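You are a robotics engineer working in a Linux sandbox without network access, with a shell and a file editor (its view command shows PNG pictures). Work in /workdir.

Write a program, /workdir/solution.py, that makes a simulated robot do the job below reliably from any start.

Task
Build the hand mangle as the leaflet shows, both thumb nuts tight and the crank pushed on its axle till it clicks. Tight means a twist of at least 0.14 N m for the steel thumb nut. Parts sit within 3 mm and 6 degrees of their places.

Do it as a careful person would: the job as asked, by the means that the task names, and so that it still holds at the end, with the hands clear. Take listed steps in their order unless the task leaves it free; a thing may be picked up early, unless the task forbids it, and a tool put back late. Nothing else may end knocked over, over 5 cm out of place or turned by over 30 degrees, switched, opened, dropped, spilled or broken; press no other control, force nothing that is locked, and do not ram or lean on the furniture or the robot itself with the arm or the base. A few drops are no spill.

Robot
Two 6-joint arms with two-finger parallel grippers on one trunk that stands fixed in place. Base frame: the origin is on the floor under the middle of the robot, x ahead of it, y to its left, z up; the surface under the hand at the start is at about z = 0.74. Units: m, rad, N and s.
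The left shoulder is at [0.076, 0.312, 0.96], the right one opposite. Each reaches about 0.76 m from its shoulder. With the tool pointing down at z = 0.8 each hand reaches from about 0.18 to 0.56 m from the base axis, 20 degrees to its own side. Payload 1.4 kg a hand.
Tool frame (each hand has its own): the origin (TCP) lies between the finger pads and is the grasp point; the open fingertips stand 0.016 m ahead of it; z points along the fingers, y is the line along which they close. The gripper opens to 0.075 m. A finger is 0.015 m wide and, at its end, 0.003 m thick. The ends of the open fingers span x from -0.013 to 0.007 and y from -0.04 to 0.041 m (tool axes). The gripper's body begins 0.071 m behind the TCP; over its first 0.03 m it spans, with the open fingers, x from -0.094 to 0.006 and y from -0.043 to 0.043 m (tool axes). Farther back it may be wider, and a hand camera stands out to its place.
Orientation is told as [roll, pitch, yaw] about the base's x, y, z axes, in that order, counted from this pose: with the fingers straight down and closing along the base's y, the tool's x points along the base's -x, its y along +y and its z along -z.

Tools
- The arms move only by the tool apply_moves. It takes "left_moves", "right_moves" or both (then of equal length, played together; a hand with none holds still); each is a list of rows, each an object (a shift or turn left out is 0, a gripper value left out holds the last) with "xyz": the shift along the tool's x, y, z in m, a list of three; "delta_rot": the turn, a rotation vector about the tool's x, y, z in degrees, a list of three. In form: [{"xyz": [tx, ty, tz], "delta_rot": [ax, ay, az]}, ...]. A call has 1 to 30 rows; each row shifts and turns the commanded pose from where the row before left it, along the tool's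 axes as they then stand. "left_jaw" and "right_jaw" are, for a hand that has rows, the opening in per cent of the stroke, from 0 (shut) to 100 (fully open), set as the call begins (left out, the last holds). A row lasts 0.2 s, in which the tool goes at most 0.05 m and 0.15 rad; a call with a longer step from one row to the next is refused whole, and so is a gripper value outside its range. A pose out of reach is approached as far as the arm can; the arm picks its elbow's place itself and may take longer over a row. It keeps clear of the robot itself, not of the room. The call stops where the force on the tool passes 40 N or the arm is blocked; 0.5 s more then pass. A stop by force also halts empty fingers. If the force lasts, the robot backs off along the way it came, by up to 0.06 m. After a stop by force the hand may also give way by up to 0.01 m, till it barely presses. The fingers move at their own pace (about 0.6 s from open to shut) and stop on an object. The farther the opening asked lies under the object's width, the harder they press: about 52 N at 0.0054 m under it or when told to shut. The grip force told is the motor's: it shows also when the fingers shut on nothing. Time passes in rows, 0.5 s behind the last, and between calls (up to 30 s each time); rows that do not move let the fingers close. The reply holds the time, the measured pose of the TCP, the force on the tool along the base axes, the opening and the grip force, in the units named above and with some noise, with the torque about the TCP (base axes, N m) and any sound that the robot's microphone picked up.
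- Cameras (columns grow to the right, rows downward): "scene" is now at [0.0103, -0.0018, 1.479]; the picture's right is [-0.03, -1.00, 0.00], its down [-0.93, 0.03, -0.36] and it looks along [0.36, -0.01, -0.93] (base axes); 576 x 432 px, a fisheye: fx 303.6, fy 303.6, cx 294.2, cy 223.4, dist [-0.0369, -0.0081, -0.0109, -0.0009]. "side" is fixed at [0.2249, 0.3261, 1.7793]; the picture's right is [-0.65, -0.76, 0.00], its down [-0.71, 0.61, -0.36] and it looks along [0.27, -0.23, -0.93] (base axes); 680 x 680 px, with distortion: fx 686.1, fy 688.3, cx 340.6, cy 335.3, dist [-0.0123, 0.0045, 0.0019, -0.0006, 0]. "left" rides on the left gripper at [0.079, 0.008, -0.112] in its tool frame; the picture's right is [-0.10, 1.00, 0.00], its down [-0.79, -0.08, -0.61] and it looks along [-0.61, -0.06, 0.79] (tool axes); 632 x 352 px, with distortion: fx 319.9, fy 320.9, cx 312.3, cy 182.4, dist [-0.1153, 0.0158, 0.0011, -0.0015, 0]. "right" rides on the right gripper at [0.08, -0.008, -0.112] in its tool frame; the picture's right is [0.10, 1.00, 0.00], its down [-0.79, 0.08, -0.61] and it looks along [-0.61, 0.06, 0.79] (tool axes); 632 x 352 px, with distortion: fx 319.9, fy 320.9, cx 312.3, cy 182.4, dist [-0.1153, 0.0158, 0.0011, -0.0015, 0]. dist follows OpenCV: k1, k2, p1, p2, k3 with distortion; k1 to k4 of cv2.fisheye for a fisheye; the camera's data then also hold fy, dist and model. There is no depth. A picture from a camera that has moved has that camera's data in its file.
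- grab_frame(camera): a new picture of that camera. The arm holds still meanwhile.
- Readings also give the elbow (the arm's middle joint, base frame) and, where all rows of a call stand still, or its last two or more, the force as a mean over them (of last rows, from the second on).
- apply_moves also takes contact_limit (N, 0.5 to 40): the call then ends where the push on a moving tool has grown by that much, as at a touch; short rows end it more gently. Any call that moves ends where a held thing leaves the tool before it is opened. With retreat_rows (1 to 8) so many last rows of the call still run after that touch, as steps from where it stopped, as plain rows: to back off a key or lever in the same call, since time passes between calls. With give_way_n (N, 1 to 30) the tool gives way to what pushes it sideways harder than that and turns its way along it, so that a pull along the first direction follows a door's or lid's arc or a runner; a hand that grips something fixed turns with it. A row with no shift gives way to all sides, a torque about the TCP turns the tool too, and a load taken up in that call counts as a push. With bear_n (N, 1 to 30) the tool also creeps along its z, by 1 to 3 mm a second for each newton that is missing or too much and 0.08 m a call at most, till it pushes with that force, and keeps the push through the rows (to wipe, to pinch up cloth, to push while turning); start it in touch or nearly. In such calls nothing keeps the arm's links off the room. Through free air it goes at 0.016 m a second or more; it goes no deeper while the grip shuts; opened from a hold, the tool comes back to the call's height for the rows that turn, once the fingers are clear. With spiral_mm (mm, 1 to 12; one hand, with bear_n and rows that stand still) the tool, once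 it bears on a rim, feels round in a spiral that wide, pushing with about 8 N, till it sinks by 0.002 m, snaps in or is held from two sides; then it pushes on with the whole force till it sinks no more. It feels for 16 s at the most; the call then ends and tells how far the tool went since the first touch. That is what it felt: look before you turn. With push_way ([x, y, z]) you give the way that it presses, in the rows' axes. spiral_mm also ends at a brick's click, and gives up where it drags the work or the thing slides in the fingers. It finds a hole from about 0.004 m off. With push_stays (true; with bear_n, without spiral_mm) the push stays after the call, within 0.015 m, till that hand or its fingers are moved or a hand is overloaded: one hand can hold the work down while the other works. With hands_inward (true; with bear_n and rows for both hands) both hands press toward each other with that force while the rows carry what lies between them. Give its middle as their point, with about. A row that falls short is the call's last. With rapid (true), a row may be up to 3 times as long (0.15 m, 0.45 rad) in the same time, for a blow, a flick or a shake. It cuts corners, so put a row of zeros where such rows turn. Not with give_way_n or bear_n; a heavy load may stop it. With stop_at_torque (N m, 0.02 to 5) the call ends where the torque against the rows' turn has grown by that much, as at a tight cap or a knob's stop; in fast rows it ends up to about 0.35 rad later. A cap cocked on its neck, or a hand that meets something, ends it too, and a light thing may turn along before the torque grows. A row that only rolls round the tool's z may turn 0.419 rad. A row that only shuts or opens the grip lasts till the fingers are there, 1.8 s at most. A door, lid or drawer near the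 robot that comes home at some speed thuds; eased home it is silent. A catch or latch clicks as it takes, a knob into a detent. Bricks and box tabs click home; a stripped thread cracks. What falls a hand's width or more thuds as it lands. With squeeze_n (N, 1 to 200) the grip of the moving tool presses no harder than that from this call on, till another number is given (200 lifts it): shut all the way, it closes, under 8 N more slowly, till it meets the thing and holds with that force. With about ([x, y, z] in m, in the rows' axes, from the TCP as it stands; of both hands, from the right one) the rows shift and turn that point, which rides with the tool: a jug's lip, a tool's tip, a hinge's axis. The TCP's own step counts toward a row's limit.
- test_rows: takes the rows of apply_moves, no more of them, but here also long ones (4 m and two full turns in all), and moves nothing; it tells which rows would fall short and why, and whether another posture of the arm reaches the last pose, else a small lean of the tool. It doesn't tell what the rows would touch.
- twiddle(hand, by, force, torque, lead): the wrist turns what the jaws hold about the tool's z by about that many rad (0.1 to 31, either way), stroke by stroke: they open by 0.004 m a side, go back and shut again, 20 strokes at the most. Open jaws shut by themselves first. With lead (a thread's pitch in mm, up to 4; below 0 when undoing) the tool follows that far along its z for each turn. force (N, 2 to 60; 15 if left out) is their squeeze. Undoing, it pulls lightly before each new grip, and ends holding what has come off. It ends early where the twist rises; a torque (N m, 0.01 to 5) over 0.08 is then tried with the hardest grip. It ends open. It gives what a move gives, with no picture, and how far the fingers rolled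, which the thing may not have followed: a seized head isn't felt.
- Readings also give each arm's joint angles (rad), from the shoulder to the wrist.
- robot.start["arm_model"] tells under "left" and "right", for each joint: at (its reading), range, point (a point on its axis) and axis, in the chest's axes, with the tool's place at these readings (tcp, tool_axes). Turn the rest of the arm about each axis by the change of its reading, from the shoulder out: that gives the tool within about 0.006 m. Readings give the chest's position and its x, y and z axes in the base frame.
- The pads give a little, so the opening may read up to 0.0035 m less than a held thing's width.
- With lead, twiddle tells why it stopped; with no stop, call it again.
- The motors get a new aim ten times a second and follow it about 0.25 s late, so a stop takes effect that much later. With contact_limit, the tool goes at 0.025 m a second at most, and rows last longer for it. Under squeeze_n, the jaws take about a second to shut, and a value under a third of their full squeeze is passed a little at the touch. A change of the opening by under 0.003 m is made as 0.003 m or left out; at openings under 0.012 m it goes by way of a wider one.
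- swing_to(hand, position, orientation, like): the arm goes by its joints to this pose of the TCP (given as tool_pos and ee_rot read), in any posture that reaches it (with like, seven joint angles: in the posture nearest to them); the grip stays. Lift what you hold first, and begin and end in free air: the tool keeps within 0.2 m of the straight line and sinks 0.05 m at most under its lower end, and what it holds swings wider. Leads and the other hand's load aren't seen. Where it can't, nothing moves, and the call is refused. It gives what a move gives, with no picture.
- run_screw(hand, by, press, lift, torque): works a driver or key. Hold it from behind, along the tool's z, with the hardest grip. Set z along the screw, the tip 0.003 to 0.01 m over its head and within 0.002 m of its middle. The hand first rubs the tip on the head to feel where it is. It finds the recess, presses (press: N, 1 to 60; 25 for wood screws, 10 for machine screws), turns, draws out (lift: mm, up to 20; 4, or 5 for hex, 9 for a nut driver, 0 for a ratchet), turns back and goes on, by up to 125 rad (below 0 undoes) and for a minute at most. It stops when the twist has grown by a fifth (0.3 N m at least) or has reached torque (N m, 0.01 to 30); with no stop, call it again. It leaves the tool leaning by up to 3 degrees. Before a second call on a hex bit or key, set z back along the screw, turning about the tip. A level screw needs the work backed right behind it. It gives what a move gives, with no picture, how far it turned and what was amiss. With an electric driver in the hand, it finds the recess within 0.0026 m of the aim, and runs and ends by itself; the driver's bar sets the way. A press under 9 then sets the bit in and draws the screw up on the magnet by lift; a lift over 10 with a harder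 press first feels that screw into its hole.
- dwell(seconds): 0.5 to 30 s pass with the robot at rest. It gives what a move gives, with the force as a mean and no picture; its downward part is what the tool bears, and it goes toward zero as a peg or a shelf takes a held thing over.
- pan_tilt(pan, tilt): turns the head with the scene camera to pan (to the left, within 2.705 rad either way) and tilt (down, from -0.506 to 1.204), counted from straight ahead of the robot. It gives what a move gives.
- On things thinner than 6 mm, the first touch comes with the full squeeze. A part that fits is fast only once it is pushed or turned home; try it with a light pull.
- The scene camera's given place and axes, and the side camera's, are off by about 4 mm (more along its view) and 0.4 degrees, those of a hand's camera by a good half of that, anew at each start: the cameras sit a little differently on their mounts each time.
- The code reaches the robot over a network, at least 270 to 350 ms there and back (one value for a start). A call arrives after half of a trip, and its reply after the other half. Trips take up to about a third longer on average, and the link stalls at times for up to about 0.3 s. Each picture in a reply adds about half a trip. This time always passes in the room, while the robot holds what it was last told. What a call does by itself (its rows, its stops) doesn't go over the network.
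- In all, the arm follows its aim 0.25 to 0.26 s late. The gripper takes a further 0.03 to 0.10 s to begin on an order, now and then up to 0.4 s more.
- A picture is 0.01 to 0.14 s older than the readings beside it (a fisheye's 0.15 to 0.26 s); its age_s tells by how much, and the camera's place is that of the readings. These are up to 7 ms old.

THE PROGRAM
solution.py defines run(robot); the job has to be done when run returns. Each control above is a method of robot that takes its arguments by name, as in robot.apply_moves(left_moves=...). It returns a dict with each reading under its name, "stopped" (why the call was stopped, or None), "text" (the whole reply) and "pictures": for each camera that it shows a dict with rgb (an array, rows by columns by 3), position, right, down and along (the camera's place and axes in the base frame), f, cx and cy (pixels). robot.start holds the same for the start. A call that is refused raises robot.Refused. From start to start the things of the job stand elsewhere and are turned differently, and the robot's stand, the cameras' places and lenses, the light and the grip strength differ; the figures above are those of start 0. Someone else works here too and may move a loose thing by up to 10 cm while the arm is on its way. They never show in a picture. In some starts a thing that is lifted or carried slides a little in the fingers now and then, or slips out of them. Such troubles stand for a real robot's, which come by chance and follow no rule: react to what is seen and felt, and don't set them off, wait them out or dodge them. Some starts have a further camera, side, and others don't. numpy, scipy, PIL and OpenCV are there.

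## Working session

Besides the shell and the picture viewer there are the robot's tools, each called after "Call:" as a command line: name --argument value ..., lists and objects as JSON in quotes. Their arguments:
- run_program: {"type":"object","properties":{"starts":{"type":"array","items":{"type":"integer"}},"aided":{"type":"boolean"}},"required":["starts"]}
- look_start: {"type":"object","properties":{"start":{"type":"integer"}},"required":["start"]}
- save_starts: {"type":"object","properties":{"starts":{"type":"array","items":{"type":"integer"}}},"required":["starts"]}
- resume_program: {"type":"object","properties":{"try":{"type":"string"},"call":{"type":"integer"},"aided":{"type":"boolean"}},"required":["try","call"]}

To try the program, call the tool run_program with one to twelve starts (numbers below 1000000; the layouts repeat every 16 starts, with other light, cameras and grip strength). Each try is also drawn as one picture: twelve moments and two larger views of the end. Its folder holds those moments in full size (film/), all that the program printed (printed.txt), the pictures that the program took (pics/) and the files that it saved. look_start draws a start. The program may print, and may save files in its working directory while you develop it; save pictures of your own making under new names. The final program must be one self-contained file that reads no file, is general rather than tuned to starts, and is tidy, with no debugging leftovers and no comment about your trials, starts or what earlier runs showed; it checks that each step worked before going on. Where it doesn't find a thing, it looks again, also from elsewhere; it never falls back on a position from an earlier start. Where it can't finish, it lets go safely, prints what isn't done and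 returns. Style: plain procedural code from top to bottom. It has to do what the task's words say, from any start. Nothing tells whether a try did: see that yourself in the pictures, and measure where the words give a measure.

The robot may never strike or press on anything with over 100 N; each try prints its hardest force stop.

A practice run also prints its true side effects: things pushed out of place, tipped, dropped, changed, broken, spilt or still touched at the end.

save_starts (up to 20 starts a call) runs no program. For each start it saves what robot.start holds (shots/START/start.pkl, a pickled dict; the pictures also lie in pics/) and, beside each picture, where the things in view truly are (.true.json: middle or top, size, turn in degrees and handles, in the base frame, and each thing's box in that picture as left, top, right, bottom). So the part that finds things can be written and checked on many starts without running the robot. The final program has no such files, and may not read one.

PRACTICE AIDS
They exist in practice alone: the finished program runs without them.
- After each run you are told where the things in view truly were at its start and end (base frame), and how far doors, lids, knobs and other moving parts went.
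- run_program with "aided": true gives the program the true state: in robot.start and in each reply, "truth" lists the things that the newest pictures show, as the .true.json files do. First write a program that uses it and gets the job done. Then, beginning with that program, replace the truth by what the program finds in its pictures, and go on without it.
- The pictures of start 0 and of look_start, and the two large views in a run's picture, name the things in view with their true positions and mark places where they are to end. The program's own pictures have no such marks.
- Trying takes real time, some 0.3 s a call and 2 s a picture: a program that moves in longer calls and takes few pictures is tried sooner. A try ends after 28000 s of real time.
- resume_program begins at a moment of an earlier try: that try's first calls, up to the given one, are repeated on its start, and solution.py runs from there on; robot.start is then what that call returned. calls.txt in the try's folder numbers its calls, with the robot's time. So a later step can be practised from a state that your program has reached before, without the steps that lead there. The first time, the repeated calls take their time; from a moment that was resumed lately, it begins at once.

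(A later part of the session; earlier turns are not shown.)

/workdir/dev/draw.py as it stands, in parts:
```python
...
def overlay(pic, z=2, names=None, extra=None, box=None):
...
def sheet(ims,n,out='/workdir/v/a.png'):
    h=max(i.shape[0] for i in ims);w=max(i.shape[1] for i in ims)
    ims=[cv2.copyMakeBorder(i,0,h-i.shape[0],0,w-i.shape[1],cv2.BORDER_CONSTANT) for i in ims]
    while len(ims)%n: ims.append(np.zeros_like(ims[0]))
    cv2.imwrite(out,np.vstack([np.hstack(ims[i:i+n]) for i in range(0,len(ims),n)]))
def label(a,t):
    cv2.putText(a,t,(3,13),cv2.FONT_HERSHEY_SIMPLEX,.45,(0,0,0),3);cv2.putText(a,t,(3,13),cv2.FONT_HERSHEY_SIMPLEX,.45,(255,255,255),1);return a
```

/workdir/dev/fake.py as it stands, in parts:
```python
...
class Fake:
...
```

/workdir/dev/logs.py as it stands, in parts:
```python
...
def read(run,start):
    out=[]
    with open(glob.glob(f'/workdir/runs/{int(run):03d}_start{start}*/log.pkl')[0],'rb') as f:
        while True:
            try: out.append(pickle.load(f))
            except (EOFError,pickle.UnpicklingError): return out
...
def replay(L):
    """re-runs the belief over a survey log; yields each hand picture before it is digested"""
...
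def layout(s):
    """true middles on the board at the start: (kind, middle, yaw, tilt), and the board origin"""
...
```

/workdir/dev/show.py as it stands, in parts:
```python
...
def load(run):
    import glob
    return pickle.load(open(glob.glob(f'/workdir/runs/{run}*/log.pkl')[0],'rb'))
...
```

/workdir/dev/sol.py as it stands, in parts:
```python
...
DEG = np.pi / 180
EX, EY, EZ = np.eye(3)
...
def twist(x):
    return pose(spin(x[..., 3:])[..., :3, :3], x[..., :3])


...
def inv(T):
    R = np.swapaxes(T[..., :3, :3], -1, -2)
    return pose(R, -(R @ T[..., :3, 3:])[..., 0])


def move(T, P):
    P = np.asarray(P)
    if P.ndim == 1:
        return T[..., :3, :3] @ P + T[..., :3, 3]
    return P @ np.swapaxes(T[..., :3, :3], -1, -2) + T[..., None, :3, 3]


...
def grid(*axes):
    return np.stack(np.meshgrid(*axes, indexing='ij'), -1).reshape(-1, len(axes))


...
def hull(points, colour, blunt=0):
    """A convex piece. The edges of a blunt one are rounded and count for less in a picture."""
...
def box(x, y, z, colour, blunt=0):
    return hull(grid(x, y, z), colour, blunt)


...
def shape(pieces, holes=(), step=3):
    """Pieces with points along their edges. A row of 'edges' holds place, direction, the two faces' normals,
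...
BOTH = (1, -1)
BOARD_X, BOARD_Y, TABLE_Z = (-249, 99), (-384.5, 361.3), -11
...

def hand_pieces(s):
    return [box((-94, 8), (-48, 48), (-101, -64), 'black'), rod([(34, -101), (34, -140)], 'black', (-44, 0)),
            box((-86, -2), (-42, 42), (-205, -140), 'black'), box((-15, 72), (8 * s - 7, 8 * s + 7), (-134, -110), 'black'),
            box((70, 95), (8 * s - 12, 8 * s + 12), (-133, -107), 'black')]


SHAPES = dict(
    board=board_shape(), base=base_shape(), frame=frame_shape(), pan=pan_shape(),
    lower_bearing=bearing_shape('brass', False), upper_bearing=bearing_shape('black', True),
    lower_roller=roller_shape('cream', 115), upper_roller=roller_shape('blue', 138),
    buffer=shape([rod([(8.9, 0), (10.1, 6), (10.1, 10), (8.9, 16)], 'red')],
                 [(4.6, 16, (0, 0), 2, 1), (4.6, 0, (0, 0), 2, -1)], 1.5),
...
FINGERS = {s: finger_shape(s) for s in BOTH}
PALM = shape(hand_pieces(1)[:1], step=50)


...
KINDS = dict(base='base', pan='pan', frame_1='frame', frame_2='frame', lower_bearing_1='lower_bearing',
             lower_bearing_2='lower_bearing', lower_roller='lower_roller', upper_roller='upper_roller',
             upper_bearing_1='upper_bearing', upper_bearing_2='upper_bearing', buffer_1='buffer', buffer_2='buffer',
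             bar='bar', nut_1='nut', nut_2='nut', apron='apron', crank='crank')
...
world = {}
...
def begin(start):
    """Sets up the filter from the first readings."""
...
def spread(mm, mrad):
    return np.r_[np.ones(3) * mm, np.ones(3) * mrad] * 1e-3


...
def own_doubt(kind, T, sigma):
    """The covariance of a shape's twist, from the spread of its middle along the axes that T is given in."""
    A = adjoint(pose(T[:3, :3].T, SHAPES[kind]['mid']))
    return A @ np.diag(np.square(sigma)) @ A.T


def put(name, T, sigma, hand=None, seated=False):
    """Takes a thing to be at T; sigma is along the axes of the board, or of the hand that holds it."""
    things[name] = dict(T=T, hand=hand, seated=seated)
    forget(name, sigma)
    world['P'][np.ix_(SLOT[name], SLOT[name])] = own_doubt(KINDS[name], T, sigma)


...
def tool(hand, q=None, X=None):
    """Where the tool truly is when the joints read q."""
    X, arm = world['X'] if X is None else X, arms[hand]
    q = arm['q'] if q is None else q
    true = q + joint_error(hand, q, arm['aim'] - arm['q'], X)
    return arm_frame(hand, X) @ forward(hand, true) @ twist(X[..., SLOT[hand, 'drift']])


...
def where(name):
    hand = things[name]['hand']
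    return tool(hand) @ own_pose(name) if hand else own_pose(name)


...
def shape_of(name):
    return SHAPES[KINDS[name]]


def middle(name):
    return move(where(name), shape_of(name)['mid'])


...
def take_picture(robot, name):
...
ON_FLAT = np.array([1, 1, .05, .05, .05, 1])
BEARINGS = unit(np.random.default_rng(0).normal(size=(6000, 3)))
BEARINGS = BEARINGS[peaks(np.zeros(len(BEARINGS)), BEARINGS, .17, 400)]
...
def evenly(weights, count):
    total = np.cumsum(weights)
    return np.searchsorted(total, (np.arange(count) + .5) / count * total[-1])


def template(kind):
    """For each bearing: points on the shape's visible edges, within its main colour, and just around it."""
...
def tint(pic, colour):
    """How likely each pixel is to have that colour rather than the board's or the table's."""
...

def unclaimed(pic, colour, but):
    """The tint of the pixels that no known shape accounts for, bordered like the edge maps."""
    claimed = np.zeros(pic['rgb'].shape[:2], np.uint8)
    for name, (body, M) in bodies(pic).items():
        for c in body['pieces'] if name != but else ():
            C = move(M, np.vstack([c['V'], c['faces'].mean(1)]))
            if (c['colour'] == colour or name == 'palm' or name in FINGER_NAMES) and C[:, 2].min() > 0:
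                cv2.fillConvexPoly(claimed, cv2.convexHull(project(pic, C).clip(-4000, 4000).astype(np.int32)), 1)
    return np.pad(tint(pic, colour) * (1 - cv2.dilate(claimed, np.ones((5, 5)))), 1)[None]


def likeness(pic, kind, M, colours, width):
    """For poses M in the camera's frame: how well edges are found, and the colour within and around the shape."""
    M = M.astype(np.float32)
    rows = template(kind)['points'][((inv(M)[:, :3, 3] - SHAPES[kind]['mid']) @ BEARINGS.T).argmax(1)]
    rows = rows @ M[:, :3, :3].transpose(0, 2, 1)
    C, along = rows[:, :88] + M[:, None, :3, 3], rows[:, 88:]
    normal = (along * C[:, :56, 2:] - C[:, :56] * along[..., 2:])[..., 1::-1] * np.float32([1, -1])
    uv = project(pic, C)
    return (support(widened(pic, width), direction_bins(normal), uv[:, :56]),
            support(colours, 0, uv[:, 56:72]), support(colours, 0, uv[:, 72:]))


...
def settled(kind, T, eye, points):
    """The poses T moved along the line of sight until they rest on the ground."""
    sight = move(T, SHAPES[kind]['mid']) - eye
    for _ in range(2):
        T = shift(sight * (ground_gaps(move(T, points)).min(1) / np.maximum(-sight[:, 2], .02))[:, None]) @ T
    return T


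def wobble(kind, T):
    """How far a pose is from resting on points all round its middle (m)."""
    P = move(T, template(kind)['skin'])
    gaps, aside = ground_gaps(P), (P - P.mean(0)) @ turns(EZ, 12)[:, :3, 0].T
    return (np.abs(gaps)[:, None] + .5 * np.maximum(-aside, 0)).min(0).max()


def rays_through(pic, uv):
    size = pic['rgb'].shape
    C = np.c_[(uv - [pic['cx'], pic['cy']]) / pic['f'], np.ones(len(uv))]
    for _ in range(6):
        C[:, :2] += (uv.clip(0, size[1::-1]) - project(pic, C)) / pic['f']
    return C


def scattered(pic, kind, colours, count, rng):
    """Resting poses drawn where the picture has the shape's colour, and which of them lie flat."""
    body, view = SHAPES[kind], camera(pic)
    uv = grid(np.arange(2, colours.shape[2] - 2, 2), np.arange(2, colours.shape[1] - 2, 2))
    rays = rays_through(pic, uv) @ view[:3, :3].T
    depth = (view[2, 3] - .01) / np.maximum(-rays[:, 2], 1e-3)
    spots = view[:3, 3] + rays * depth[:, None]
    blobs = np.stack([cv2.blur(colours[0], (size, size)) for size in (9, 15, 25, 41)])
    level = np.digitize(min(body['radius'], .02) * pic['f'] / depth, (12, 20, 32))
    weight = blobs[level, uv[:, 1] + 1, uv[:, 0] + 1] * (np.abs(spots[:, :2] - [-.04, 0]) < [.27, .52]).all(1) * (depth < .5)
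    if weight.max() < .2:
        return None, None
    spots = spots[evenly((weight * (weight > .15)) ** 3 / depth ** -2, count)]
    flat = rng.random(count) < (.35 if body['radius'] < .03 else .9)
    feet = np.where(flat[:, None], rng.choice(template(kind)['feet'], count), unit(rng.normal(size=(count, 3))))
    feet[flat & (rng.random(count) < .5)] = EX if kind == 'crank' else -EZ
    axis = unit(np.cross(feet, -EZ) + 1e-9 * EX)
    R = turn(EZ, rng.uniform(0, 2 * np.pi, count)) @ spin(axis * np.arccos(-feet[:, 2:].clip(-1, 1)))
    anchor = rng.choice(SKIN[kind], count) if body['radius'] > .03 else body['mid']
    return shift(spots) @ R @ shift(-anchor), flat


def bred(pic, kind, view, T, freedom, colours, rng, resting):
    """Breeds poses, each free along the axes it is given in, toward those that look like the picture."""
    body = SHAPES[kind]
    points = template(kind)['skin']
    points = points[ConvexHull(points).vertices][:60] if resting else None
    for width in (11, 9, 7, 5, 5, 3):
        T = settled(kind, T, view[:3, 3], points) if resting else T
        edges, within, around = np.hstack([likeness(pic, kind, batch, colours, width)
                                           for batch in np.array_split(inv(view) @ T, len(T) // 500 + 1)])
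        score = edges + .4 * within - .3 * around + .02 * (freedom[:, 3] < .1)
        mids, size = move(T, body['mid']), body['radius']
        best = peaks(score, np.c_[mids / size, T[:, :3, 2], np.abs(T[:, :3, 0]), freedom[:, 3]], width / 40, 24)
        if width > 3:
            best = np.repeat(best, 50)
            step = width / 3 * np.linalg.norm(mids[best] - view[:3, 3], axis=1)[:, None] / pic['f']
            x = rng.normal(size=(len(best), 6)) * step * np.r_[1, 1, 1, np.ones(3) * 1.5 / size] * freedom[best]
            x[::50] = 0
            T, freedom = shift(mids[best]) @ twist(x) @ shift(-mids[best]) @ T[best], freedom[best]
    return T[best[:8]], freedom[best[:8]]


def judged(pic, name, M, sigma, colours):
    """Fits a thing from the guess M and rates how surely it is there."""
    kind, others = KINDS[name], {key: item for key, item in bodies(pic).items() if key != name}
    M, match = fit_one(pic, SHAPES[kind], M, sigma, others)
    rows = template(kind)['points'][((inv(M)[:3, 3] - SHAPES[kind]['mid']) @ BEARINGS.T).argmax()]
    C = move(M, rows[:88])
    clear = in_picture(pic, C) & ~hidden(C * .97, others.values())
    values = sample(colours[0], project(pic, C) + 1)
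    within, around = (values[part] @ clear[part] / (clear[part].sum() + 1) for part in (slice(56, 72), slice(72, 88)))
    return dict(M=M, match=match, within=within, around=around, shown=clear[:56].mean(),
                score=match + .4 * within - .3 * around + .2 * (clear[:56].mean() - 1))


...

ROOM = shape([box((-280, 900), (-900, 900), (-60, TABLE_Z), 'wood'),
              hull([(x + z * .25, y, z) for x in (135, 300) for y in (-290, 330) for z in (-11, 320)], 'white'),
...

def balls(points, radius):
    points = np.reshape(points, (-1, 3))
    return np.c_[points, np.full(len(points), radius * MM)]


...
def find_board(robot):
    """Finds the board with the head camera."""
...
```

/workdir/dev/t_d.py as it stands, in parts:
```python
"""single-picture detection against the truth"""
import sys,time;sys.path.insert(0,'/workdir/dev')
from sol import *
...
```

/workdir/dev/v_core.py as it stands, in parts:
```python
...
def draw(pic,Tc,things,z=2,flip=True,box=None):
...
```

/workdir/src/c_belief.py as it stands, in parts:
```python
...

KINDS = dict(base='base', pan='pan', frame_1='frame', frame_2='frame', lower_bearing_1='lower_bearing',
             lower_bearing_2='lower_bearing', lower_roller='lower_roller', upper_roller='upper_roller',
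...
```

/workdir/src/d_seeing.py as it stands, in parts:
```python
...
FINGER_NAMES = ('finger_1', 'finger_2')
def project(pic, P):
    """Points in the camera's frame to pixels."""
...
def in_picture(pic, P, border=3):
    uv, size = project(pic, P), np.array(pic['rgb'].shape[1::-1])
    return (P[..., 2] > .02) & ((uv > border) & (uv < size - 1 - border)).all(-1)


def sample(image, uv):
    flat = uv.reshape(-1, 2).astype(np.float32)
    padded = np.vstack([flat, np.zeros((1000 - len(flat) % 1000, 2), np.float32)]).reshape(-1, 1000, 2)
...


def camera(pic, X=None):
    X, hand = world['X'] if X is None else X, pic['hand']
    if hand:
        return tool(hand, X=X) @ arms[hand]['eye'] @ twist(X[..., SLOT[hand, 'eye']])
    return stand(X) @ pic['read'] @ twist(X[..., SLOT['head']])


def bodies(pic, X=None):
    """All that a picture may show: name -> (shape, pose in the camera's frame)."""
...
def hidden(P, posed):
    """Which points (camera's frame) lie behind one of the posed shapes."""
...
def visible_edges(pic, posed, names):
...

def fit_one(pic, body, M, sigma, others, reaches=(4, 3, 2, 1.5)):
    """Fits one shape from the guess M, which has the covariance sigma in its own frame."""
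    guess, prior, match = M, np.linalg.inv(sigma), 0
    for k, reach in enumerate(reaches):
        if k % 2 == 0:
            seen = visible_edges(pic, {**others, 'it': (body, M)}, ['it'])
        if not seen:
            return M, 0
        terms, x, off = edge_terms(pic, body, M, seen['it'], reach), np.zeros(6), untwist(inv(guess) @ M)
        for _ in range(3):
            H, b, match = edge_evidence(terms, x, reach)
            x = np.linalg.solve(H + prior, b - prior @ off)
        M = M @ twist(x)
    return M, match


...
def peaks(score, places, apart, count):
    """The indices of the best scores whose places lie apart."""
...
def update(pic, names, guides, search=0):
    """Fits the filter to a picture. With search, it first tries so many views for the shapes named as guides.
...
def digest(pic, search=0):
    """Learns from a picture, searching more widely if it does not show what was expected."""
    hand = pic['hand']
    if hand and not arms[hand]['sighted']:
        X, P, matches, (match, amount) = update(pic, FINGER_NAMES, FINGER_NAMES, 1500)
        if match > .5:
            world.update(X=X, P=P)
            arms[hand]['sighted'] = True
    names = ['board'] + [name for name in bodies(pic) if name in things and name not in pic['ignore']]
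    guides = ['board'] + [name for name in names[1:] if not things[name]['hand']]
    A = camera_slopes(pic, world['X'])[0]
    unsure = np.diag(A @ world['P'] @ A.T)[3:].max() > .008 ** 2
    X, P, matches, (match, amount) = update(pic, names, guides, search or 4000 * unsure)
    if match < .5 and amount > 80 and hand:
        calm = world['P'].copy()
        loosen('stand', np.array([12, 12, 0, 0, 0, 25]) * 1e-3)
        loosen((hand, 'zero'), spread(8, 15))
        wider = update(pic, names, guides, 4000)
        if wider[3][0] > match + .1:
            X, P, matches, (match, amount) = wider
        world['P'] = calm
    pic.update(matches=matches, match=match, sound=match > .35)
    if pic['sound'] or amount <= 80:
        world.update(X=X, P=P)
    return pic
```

```bash
cd /workdir && cat > dev/t_e.py <<'E'
import sys,pickle,numpy as np;sys.path.insert(0,'/workdir/dev')
import draw
rows=[r for f in sys.argv[1].split(',') for r in pickle.load(open(f'/workdir/dev/det{f}.pkl','rb'))]
for kind in sorted({r['kind'] for r in rows}):
    R=[r for r in rows if r['kind']==kind]
    good=lambda r:r['d']<(.032 if kind=='crank' else .008) and abs(r['tilt']-r['mytilt'])<12 or r['d']<.008 and kind in('buffer','lower_bearing') and abs(180-r['tilt']-r['mytilt'])<12
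    print(kind,'\n  right',' '.join('%.2f'%r['score'] for r in sorted(R,key=lambda r:r['score']) if good(r)),'\n  turned',' '.join('%.2f'%r['score'] for r in sorted(R,key=lambda r:r['score']) if not good(r) and r['d']<.02),
          '\n  wrong',' '.join('%.2f'%r['score'] for r in sorted(R,key=lambda r:r['score']) if not good(r) and r['d']>=.02 and r['score']>.4))
    for r in R: r['good']=good(r)
if len(sys.argv)>2:
    sel=[r for r in rows if r['crop'] is not None and eval(sys.argv[2])][:48]
    ims=[]
    for r in sel:
        a=draw.label(r['crop'][:180,:180].copy(),'%d:%d %.2f m%.2f d%.0f'%(r['s'],r['k'],r['score'],r['match'],r['d']*1e3));import cv2
        cv2.putText(a,'%s t%.0f/%.0f w%.1f'%(r['kind'][:5],r['mytilt'],r['tilt'],r['wobble']*1e3),(3,a.shape[0]-5),0,.42,(255,255,255),1);ims.append(a)
    draw.sheet(ims,8)
E
python3 dev/t_e.py a,b "not r['good'] and r['score']>.62"
```

```text
apron 
  right 0.55 0.56 0.61 0.71 0.81 0.88 0.91 0.91 
  turned  
  wrong 0.40 0.47 0.48 0.49 0.51 0.52 0.54 0.54 0.54 0.55 0.55 0.56 0.57 0.59 0.61 0.61 0.62 0.62 0.62 0.63 0.63 0.63 0.65 0.66 0.67 0.67 0.69 0.72 0.73 0.78
buffer 
  right 1.07 1.11 1.12 1.13 1.18 1.18 1.18 1.18 1.20 1.25 1.25 1.27 1.27 1.27 1.28 1.28 1.29 1.30 1.32 1.33 1.33 1.35 
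  turned 0.35 0.35 
  wrong 0.56 0.61 0.61 0.61 0.62 0.63 0.63 0.67 0.67 0.69 0.69 0.70 0.71 0.71 0.71 0.72 0.73 0.74 0.75 0.76 0.76 0.77 0.78 0.78 0.79 0.79 0.83 0.85 0.86 0.90 0.90 0.90 0.92 1.08
crank 
  right 0.71 0.85 0.93 0.97 0.99 0.99 0.99 1.01 1.05 1.07 1.13 1.15 1.16 1.19 
  turned  
  wrong 0.44 0.50 0.53 0.70 0.71
lower_bearing 
  right 0.89 0.91 0.92 0.96 0.97 0.98 1.01 1.04 1.05 1.07 1.09 1.10 1.12 1.13 1.13 1.13 1.14 1.14 1.14 1.14 1.15 1.16 1.17 1.17 1.23 
  turned  
  wrong 0.52 0.53 0.54 0.56 0.59 0.60 0.60 0.60 0.61 0.62 0.62 0.62 0.62 0.62 0.62 0.63 0.63 0.64 0.64 0.64 0.64 0.65 0.65 0.65 0.65 0.66 0.66 0.66 0.66 0.67 0.67 0.67 0.67 0.67 0.67 0.68 0.68 0.68 0.68 0.69 0.70 0.70 0.70 0.71 0.72 0.73 0.73 0.77 0.78 0.79 0.79 0.80 0.80 0.83 0.89
nut 
  right 0.92 0.93 0.94 0.98 1.00 1.00 
  turned 0.74 0.75 0.75 0.83 0.88 
  wrong 0.58 0.58 0.59 0.59 0.59 0.59 0.62 0.62 0.62 0.62 0.63 0.63 0.63 0.64 0.65 0.65 0.65 0.66 0.66 0.66 0.67 0.67 0.67 0.68 0.68 0.68 0.68 0.68 0.69 0.71 0.72 0.72 0.72 0.73 0.73 0.73 0.73 0.73 0.73 0.74 0.74 0.74 0.75 0.75 0.77 0.77 0.77 0.78 0.78 0.79 0.79 0.80 0.80 0.80 0.81 0.81 0.83 0.84 0.84 0.86 0.86 0.87 0.87 0.87 0.88 0.91 0.94
pan 
  right 0.81 0.85 0.90 0.91 0.99 1.00 1.04 
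  turned 0.86 0.88 0.97 
  wrong 0.55 0.55 0.58 0.63 0.64 0.64 0.66 0.67 0.67 0.67 0.68 0.68 0.69 0.69 0.71 0.72 0.74 0.74 0.74 0.75 0.75 0.78 0.79 0.79 0.81 0.82 0.83 0.84 0.85 0.86
upper_bearing 
  right 0.69 0.98 1.03 1.04 1.05 1.05 1.06 1.06 1.09 1.09 1.09 1.09 1.11 1.12 1.13 1.13 1.14 1.14 1.15 1.16 
  turned  
  wrong 0.42 0.43 0.43 0.46 0.49 0.49 0.50 0.50 0.50 0.50 0.52 0.53 0.53 0.54 0.54 0.54 0.54 0.54 0.55 0.55 0.55 0.55 0.56 0.56 0.56 0.57 0.57 0.58 0.58 0.59 0.59 0.59 0.59 0.60 0.60 0.61 0.61 0.61 0.65 0.65 0.65 0.65 0.67 0.67 0.67 0.69 0.70 0.74 0.77 0.78
```

View /workdir/v/a.png

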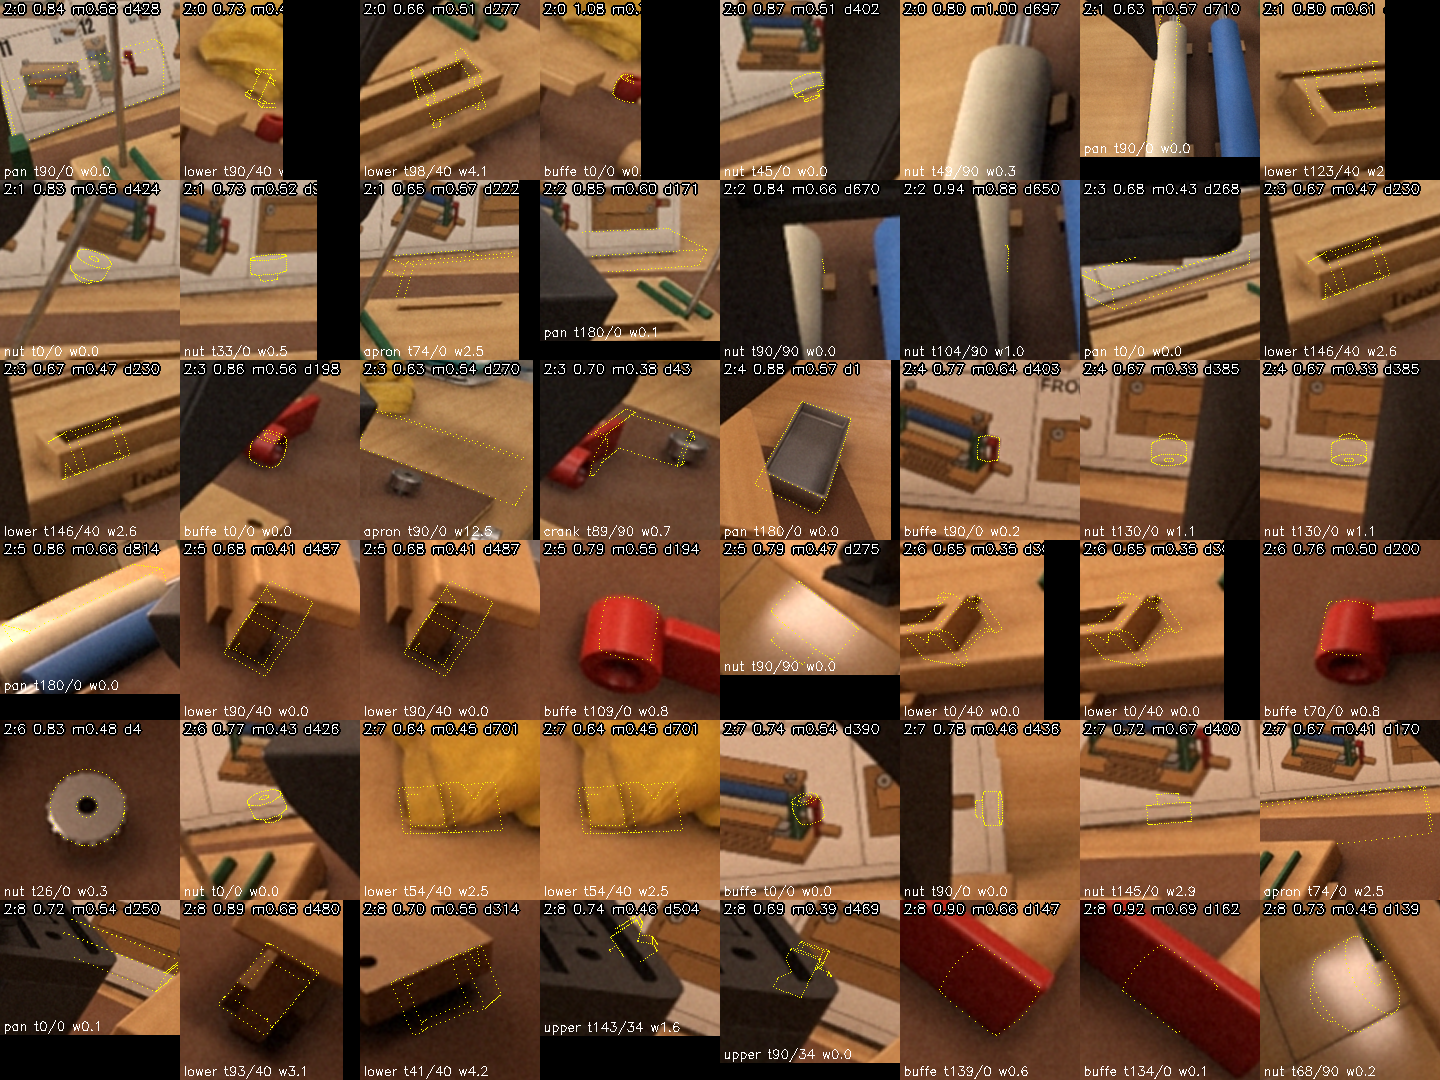

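```bash
cd /workdir && python3 - <<'E'
p='src/d_seeing.py';s=open(p).read()
s=s.replace("""    X, hand = world['X'] if X is None else X, pic['hand']
    if hand:
        return tool(hand, X=X)""","""    X, hand = world['X'] if X is None else X, pic['hand']
    if 'view' in pic:
        return pic['view']
    if hand:
        return tool(hand, X=X)""")
s=s.replace("""def fit_one(pic, body, M, sigma, others, reaches=(4, 3, 2, 1.5)):
    \"\"\"Fits one shape from the guess M, which has the covariance sigma in its own frame.\"\"\"
    guess, prior, match = M, np.linalg.inv(sigma), 0
    for k, reach in enumerate(reaches):
        if k % 2 == 0:
            seen = visible_edges(pic, {**others, 'it': (body, M)}, ['it'])
        if not seen:
            return M, 0
""","""def fit_one(pic, body, M, doubt, others):
    \"\"\"Fits one shape from the guess M, whose twist has the covariance doubt. Returns pose, match and amount.\"\"\"
    guess, prior = M, np.linalg.inv(doubt)
    for k, reach in enumerate((4, 3, 2, 1.5)):
        if k % 2 == 0:
            seen = visible_edges(pic, {**others, 'it': (body, M)}, ['it'])
        if not seen:
            return M, 0, 0
""")
s=s.replace("""        M = M @ twist(x)
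    return M, match
""","""        M = M @ twist(x)
    return M, match, terms[3].sum()
""")
s=s.replace("""        world.update(X=X, P=P)
    return pic
""","""        world.update(X=X, P=P)
    pic['view'] = camera(pic)
    return pic
""")
open(p,'w').write(s)

p='src/d_spotting.py';s=open(p).read()
a=s.index("def unclaimed");b=s.index("def likeness")
s=s[:a]+'''def ground_spots(pic):
    """Every other pixel, where its ray meets the work's level, how far off, and whether a part could lie there."""
    if 'spots' not in pic:
        rows, columns = pic['rgb'].shape[:2]
        uv, view = grid(np.arange(0, rows, 2), np.arange(0, columns, 2))[:, ::-1], camera(pic)
        C = np.c_[(uv - [pic['cx'], pic['cy']]) / pic['f'], np.ones(len(uv))]
        for _ in range(6):
            C[:, :2] += (uv - project(pic, C)) / pic['f']
        depth = (view[2, 3] - .01) / np.maximum(-C @ view[2, :3], 1e-3)
        spots = move(view, C * depth[:, None])
        possible = (np.abs(move(inv(world['table']), spots)[:, :2] + [.025, 0]) < [.285, .56]).all(1) & (depth < .5)
        possible &= ~hidden(C * depth[:, None], [(dict(pieces=[LEAFLET]), inv(view) @ world['table'])])
        pic['spots'] = uv, spots, depth, cv2.resize(possible.reshape(-1, columns // 2).astype(np.float32), (columns, rows))
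    return pic['spots']


def unclaimed(pic, colour, but):
    """The tint of the pixels that no known shape accounts for, bordered like the edge maps."""
    claimed = np.zeros(pic['rgb'].shape[:2], np.uint8)
    alike = dict(steel=('steel', 'cream'), brass=('brass', 'wood')).get(colour, (colour,))
    for name, (body, M) in bodies(pic).items():
        for c in body['pieces'] if name != but else ():
            C = move(M, np.vstack([c['V'], c['faces'].mean(1)]))
            if (c['colour'] in alike or name == 'palm' or name in FINGER_NAMES) and C[:, 2].min() > 0:
                cv2.fillConvexPoly(claimed, cv2.convexHull(project(pic, C).clip(-4000, 4000).astype(np.int32)), 1)
    return np.pad(tint(pic, colour) * ground_spots(pic)[3] * (1 - .8 * cv2.dilate(claimed, np.ones((5, 5)))), 1)[None]


'''+s[b:]
a=s.index("def rays_through");b=s.index("    flat = rng.random")
s=s[:a]+'''def usual_foot(kind):
    return EX if kind == 'crank' else -EZ


def scattered(pic, kind, colours, count, rng):
    """Resting poses drawn where the picture has the shape's colour, and which of them lie flat."""
    body = SHAPES[kind]
    uv, spots, depth = ground_spots(pic)[:3]
    blobs = np.stack([cv2.blur(colours[0], (size, size)) for size in (9, 15, 25, 41)])
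    weight = blobs[np.digitize(min(body['radius'], .02) * pic['f'] / depth, (12, 20, 32)), uv[:, 1] + 1, uv[:, 0] + 1]
    if weight.max() < .25:
        return None, None
    spots = spots[evenly((weight * (weight > .2)) ** 3 * np.minimum(depth, .5) ** 2, count)]
'''+s[b:]
s=s.replace("< .5)] = EX if kind == 'crank' else -EZ","< .5)] = usual_foot(kind)")
s=s.replace("score = edges + .4 * within - .3 * around + .02 * (freedom[:, 3] < .1)","score = edges + .4 * within - .3 * around + .4 * usualness(kind, T, freedom[:, 3] == 0)")
s=s.replace('''def scattered(''','''def usualness(kind, T, flat):
    return flat * np.where(T[..., 2, :3] @ usual_foot(kind) < -.99, .12, .05)


def scattered(''')
a=s.index("def judged")
s=s[:a]+'''def judged(pic, name, M, doubt, colours):
    """Fits a thing from the guess M. Returns the pose, a rating (about 1 if it is there) and that rating's weight."""
    kind, others = KINDS[name], {key: item for key, item in bodies(pic).items() if key != name}
    M, match, amount = fit_one(pic, SHAPES[kind], M, doubt, others)
    C = move(M, template(kind)['points'][((inv(M)[:3, 3] - SHAPES[kind]['mid']) @ BEARINGS.T).argmax(), :88])
    clear = in_picture(pic, C) & ~hidden(C * .97, others.values())
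    values = sample(colours[0], project(pic, C) + 1)
    within, around = (values[part] @ clear[part] / (clear[part].sum() + 1) for part in (slice(56, 72), slice(72, 88)))
    return M, match + .4 * within - .3 * around, clear[:56].mean() ** 2 * min(np.sqrt(amount / 60), 1.5)


def spot(pic, name, colours):
    """The likeliest resting places of a thing in a picture: (rating, pose, spread, bonus for a likely pose)."""
    kind, view, rng = KINDS[name], camera(pic), np.random.default_rng(0)
    T, flat = scattered(pic, kind, colours, 14000, rng)
    if T is None:
        return []
    found = []
    for T, freedom in zip(*bred(pic, kind, view, T, np.where(flat[:, None], [1, 1, 0, 0, 0, 1], 1.), colours, rng, True)):
        flat = freedom[3] == 0
        sigma = spread(2, 2 / SHAPES[kind]['radius']) * (ON_FLAT if flat else 1)
        M, rating, weight = judged(pic, name, inv(view) @ T, own_doubt(kind, T, sigma), colours)
        T = settled(kind, (view @ M)[None], view[:3, 3], template(kind)['skin'])[0]
        bonus = usualness(kind, T, flat) - np.clip(30 * (wobble(kind, T) - .0015), 0, .15)
        found.append(((rating + bonus - .7) * weight, T, sigma, bonus))
    return found


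def discover(name, album):
    """Searches the pictures for a thing and takes it to lie where they speak for it most. Tells if it was found."""
    kind = KINDS[name]
    colours = [unclaimed(pic, template(kind)['colour'], name) for pic in album]
    options = [option for pic, tinted in zip(album, colours) for option in spot(pic, name, tinted) if option[0] > 0]
    if not options:
        return False
    places = np.array([np.r_[move(T, SHAPES[kind]['mid']) * 50, T[:3, 2], np.abs(T[:3, 0])] for rating, T, sigma, bonus in options])
    votes = []
    for i in peaks(np.array([option[0] for option in options]), places, .12, 10):
        rating, T, sigma, bonus = options[i]
        fits = [judged(pic, name, inv(camera(pic)) @ T, own_doubt(kind, T, sigma / 2), tinted) for pic, tinted in zip(album, colours)]
        votes.append((sum((rating + bonus - .7) * weight for M, rating, weight in fits), T, sigma))
    vote, T, sigma = max(votes, key=lambda option: option[0])
    world['votes'] = votes
    if vote > .15:
        put(name, T, sigma)
    return vote > .15


'''
open(p,'w').write(s)

p='src/e_moving.py';s=open(p).read()
a=s.index("ROOM = shape(");b=s.index("def balls(")
s=s[:a]+s[b:]
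open(p,'w').write(s)
p='src/b_shapes.py';s=open(p).read()
s=s.replace("""PALM = shape(hand_pieces(1)[:1], step=50)
""","""PALM = shape([box((-94, 8), (-48, 48), (-101, -64), 'black')], step=50)
LEAFLET = hull([(x + z * .25, y, z) for x in (135, 300) for y in (-290, 330) for z in (-11, 320)], 'white')
ROOM = shape([box((-280, 900), (-900, 900), (-60, TABLE_Z), 'wood'), LEAFLET,
              box((-280, 400), (-900, -500), (-11, 45), 'white')], step=900)
TRUNK = shape([box((-200, 155), (-375, 375), (820, 890), 'black'), box((-200, 70), (-80, 80), (0, 1600), 'black')] +
              [box((0, 125), (245 * s, 355 * s), (890, 1010), 'black') for s in BOTH], step=900)
""")
a=s.index("def hand_pieces");b=s.index("SHAPES = dict(")
s=s[:a]+s[b:]
open(p,'w').write(s)
E
./mk
cat > dev/t_d.py <<'E'
"""survey detection against the truth"""
import sys,time;sys.path.insert(0,'/workdir/dev')
from sol import *
import logs,draw,pickle
np.set_printoptions(precision=1,suppress=True,linewidth=200)
rows=[]
for s in map(int,sys.argv[2:]):
    truth,o=logs.layout(s);t0=time.time()
    album=[digest(pic) for pic in logs.replay(logs.read(7,s))][:8];out=[]
    for name in sorted(KINDS,key=lambda n:-shape_of(n)['radius']):
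        if name in things: continue
        world['votes']=[];kind=KINDS[name]
        if not discover(name,album): out.append(f"{name} NOT FOUND {max([v[0] for v in world['votes']]+[0]):.2f}");continue
        T=where(name);m=middle(name)
        d,yaw,tilt=min(((np.linalg.norm(m-p),y,t) for kk,p,y,t in truth if kk==kind))
        mytilt=np.arccos(T[2,2].clip(-1,1))/DEG;myyaw=np.arctan2(T[1,0],T[0,0])/DEG
        vs=sorted(world['votes'],key=lambda v:-v[0])
        far=[v[0] for v in vs if min(np.linalg.norm(move(v[1],SHAPES[kind]['mid'])-p) for kk,p,y,t in truth if kk==kind)>.03]
        dy=(myyaw-yaw+90*('bearing' in kind or kind in('pan','apron'))+90)%180-90
        bad=d>.004 or abs(mytilt-tilt)>8 and not(kind=='buffer' and abs(180-mytilt-tilt)<8) or kind not in('nut','buffer','crank') and abs(dy)>6
        out.append(f"{name[:3]} {vs[0][0]:.2f}"+(f"/{far[0]:.2f}" if far and far[0]>.1 else '')+(f" [d{d*1e3:.0f} t{mytilt:.0f}/{tilt:.0f} y{dy:.0f}]" if bad else ''))
        if bad:
            for pic in album:
                M=inv(camera(pic))@T;C=move(M,SHAPES[kind]['mid'])
                if in_picture(pic,C) and name in visible_edges(pic,bodies(pic),[name]) and C[2]<.4:
                    uv=project(pic,C);r=max(35,SHAPES[kind]['radius']*pic['f']/C[2]);rows.append(draw.label(draw.overlay(pic,90/r,[name],None,np.r_[uv-r,uv+r])[:180,:180].copy(),f'{s} {name}'))
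    print(s,'%.0fs'%(time.time()-t0),', '.join(out),flush=True)
pickle.dump(rows,open(f'/workdir/dev/det{sys.argv[1]}.pkl','wb'))
E
(python3 dev/t_d.py a 1 2 3 4 5 & python3 dev/t_d.py b 6 8 9 10 11; wait); python3 -c "
import sys,pickle;sys.path.insert(0,'dev');import draw
draw.sheet([r for f in 'ab' for r in pickle.load(open(f'dev/det{f}.pkl','rb'))][:48],8)"
```

```text
1265 solution.py
6 40s pan 1.60, apr 0.82, cra 1.69, upp 2.46, upp 2.43, low 2.84, low 2.08, nut 0.36, nut_2 NOT FOUND 0.03, buf 2.16, buf 0.36
1 40s pan 1.75, apr 0.64, cra 1.48, upp 2.75, upp 0.76, low 3.19, low 1.11, nut 1.07/0.10, nut 0.37, buf 1.19, buf 1.01
8 35s pan 0.89/0.26, apr 0.38, cra 2.13, upp 2.35, upp 0.53, low 1.94, low 0.61, nut 0.81, nut 0.47, buf 2.09, buf 0.42
2 38s pan 0.92, apron NOT FOUND 0.12, cra 0.97, upp 1.01, upp 1.04, low 0.69, low 0.61, nut 0.17/0.17 [d500 t0/0 y-87], nut 0.47, buf 2.30, buf 1.09
9 39s pan 0.92, apr 0.38, cra 1.51, upp 0.95, upp 0.56, low 1.85, low 0.72, nut 0.91, nut_2 NOT FOUND 0.03, buf 1.97, buf 0.42
3 38s pan 0.86, apron NOT FOUND 0.00, cra 1.39, upp 2.20, upp 2.00, low 1.92, low 1.04, nut 1.65/0.29, nut 0.29/0.29 [d497 t0/0 y-70], buf 1.22, buf 0.56
10 35s pan 0.65, apr 0.70, cra 1.25, upp 1.36, upp 1.18, low 2.81, low 0.92, nut_1 NOT FOUND 0.00, nut_2 NOT FOUND 0.00, buf 1.25, buf 0.36
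4 39s pan 1.00, apron NOT FOUND 0.06, cra 1.62, upp 2.64, upp 1.45, low 2.90, low 1.14, nut 1.43, nut 0.18/0.18 [d393 t90/0 y-84], buf 2.90, buf 0.30
11 37s pan 0.82/0.18, apr 0.84, cra 1.75, upp 1.96, upp 0.82, low 2.19, low 1.10, nut 1.15, nut_2 NOT FOUND 0.00, buf 1.02, buf 0.54
5 34s pan 0.95/0.48, apr 0.90, cra 1.62, upp 1.57, upp 0.56, low 1.71, low 1.41, nut_1 NOT FOUND 0.13, nut_2 NOT FOUND 0.13, buf 0.87, buf 0.42
```

View /workdir/v/a.png

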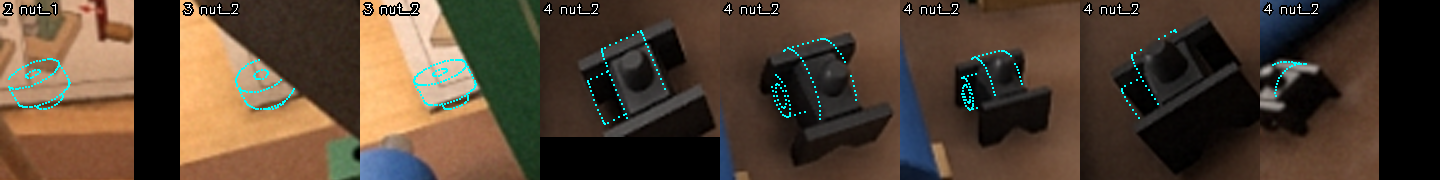

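```bash
cd /workdir && cat > dev/t_f.py <<'E'
import sys,time;sys.path.insert(0,'/workdir/dev')
from sol import *
import logs,draw,pickle
ims=[];kind=sys.argv[1]
for s in map(int,sys.argv[2:]):
    truth,o=logs.layout(s)
    album=[digest(pic) for pic in logs.replay(logs.read(7,s))]
    for kk,p,y,t in truth:
        if kk!=kind: continue
        for k,pic in enumerate(album):
            C=move(inv(camera(pic)),p)
            if in_picture(pic,C,10) and C[2]<.36 and (kind=='apron' or not hidden(C[None],bodies(pic).values())[0]):
                uv=project(pic,C);r=int(SHAPES[kind]['radius']*pic['f']/C[2]*1.15);u,v=uv.astype(int)+200
                tn=tint(pic,template(kind)['colour'])
                a=np.pad(pic['rgb'][...,::-1],((200,200),(200,200),(0,0)))[v-r:v+r,u-r:u+r][::-1,::-1];b=np.pad(tn,200)[v-r:v+r,u-r:u+r][::-1,::-1]
                n=120 if kind=='nut' else 240
                a=cv2.resize(a,(n,n),interpolation=cv2.INTER_CUBIC);b=cv2.resize((b*255).astype(np.uint8),(n//2,n//2))
                a=np.hstack([a,np.dstack([np.pad(b,((0,n//2),(0,0)))]*3)])
                ims.append(draw.label(a,f'{s}:{k} t{t:.0f} {C[2]:.2f}'))
draw.sheet(ims[:48 if kind=='nut' else 12],8 if kind=='nut' else 4)
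E
python3 dev/t_f.py nut 2 3 4 5 6 9 10 11
```

```text
(no output)
```

View /workdir/v/a.png

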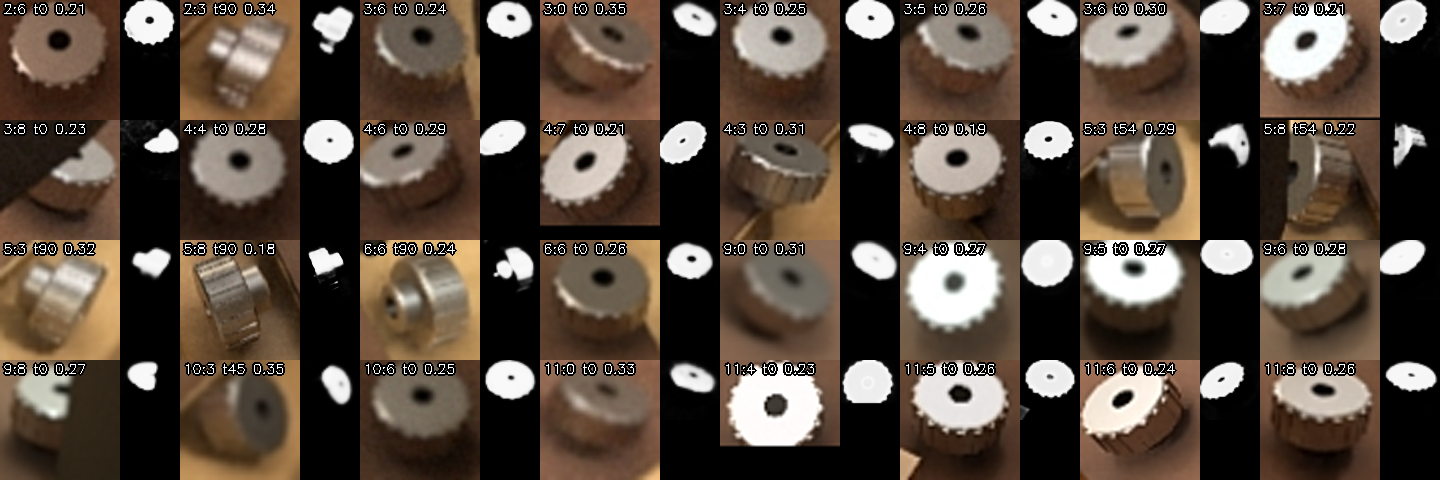

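```bash
cd /workdir && python3 dev/t_f.py apron 2 3 4 8 && cp v/a.png v/b.png && cat > dev/t_g.py <<'E'
import sys,time;sys.path.insert(0,'/workdir/dev')
from sol import *
import sol,fake,draw
ims=[]
for s in (0,2,3,6,10,13):
    robot=fake.Fake(s);begin(robot.start);find_board(robot)
    pic=take_picture(robot,'scene')
    a=draw.overlay(pic,1.6,['it','board'],dict(it=(shape([LEAFLET],step=2),inv(camera(pic)))),(110,20,470,270))
    ims.append(a)
draw.sheet(ims,3)
E
python3 dev/t_g.py
```

```text
(no output)
```

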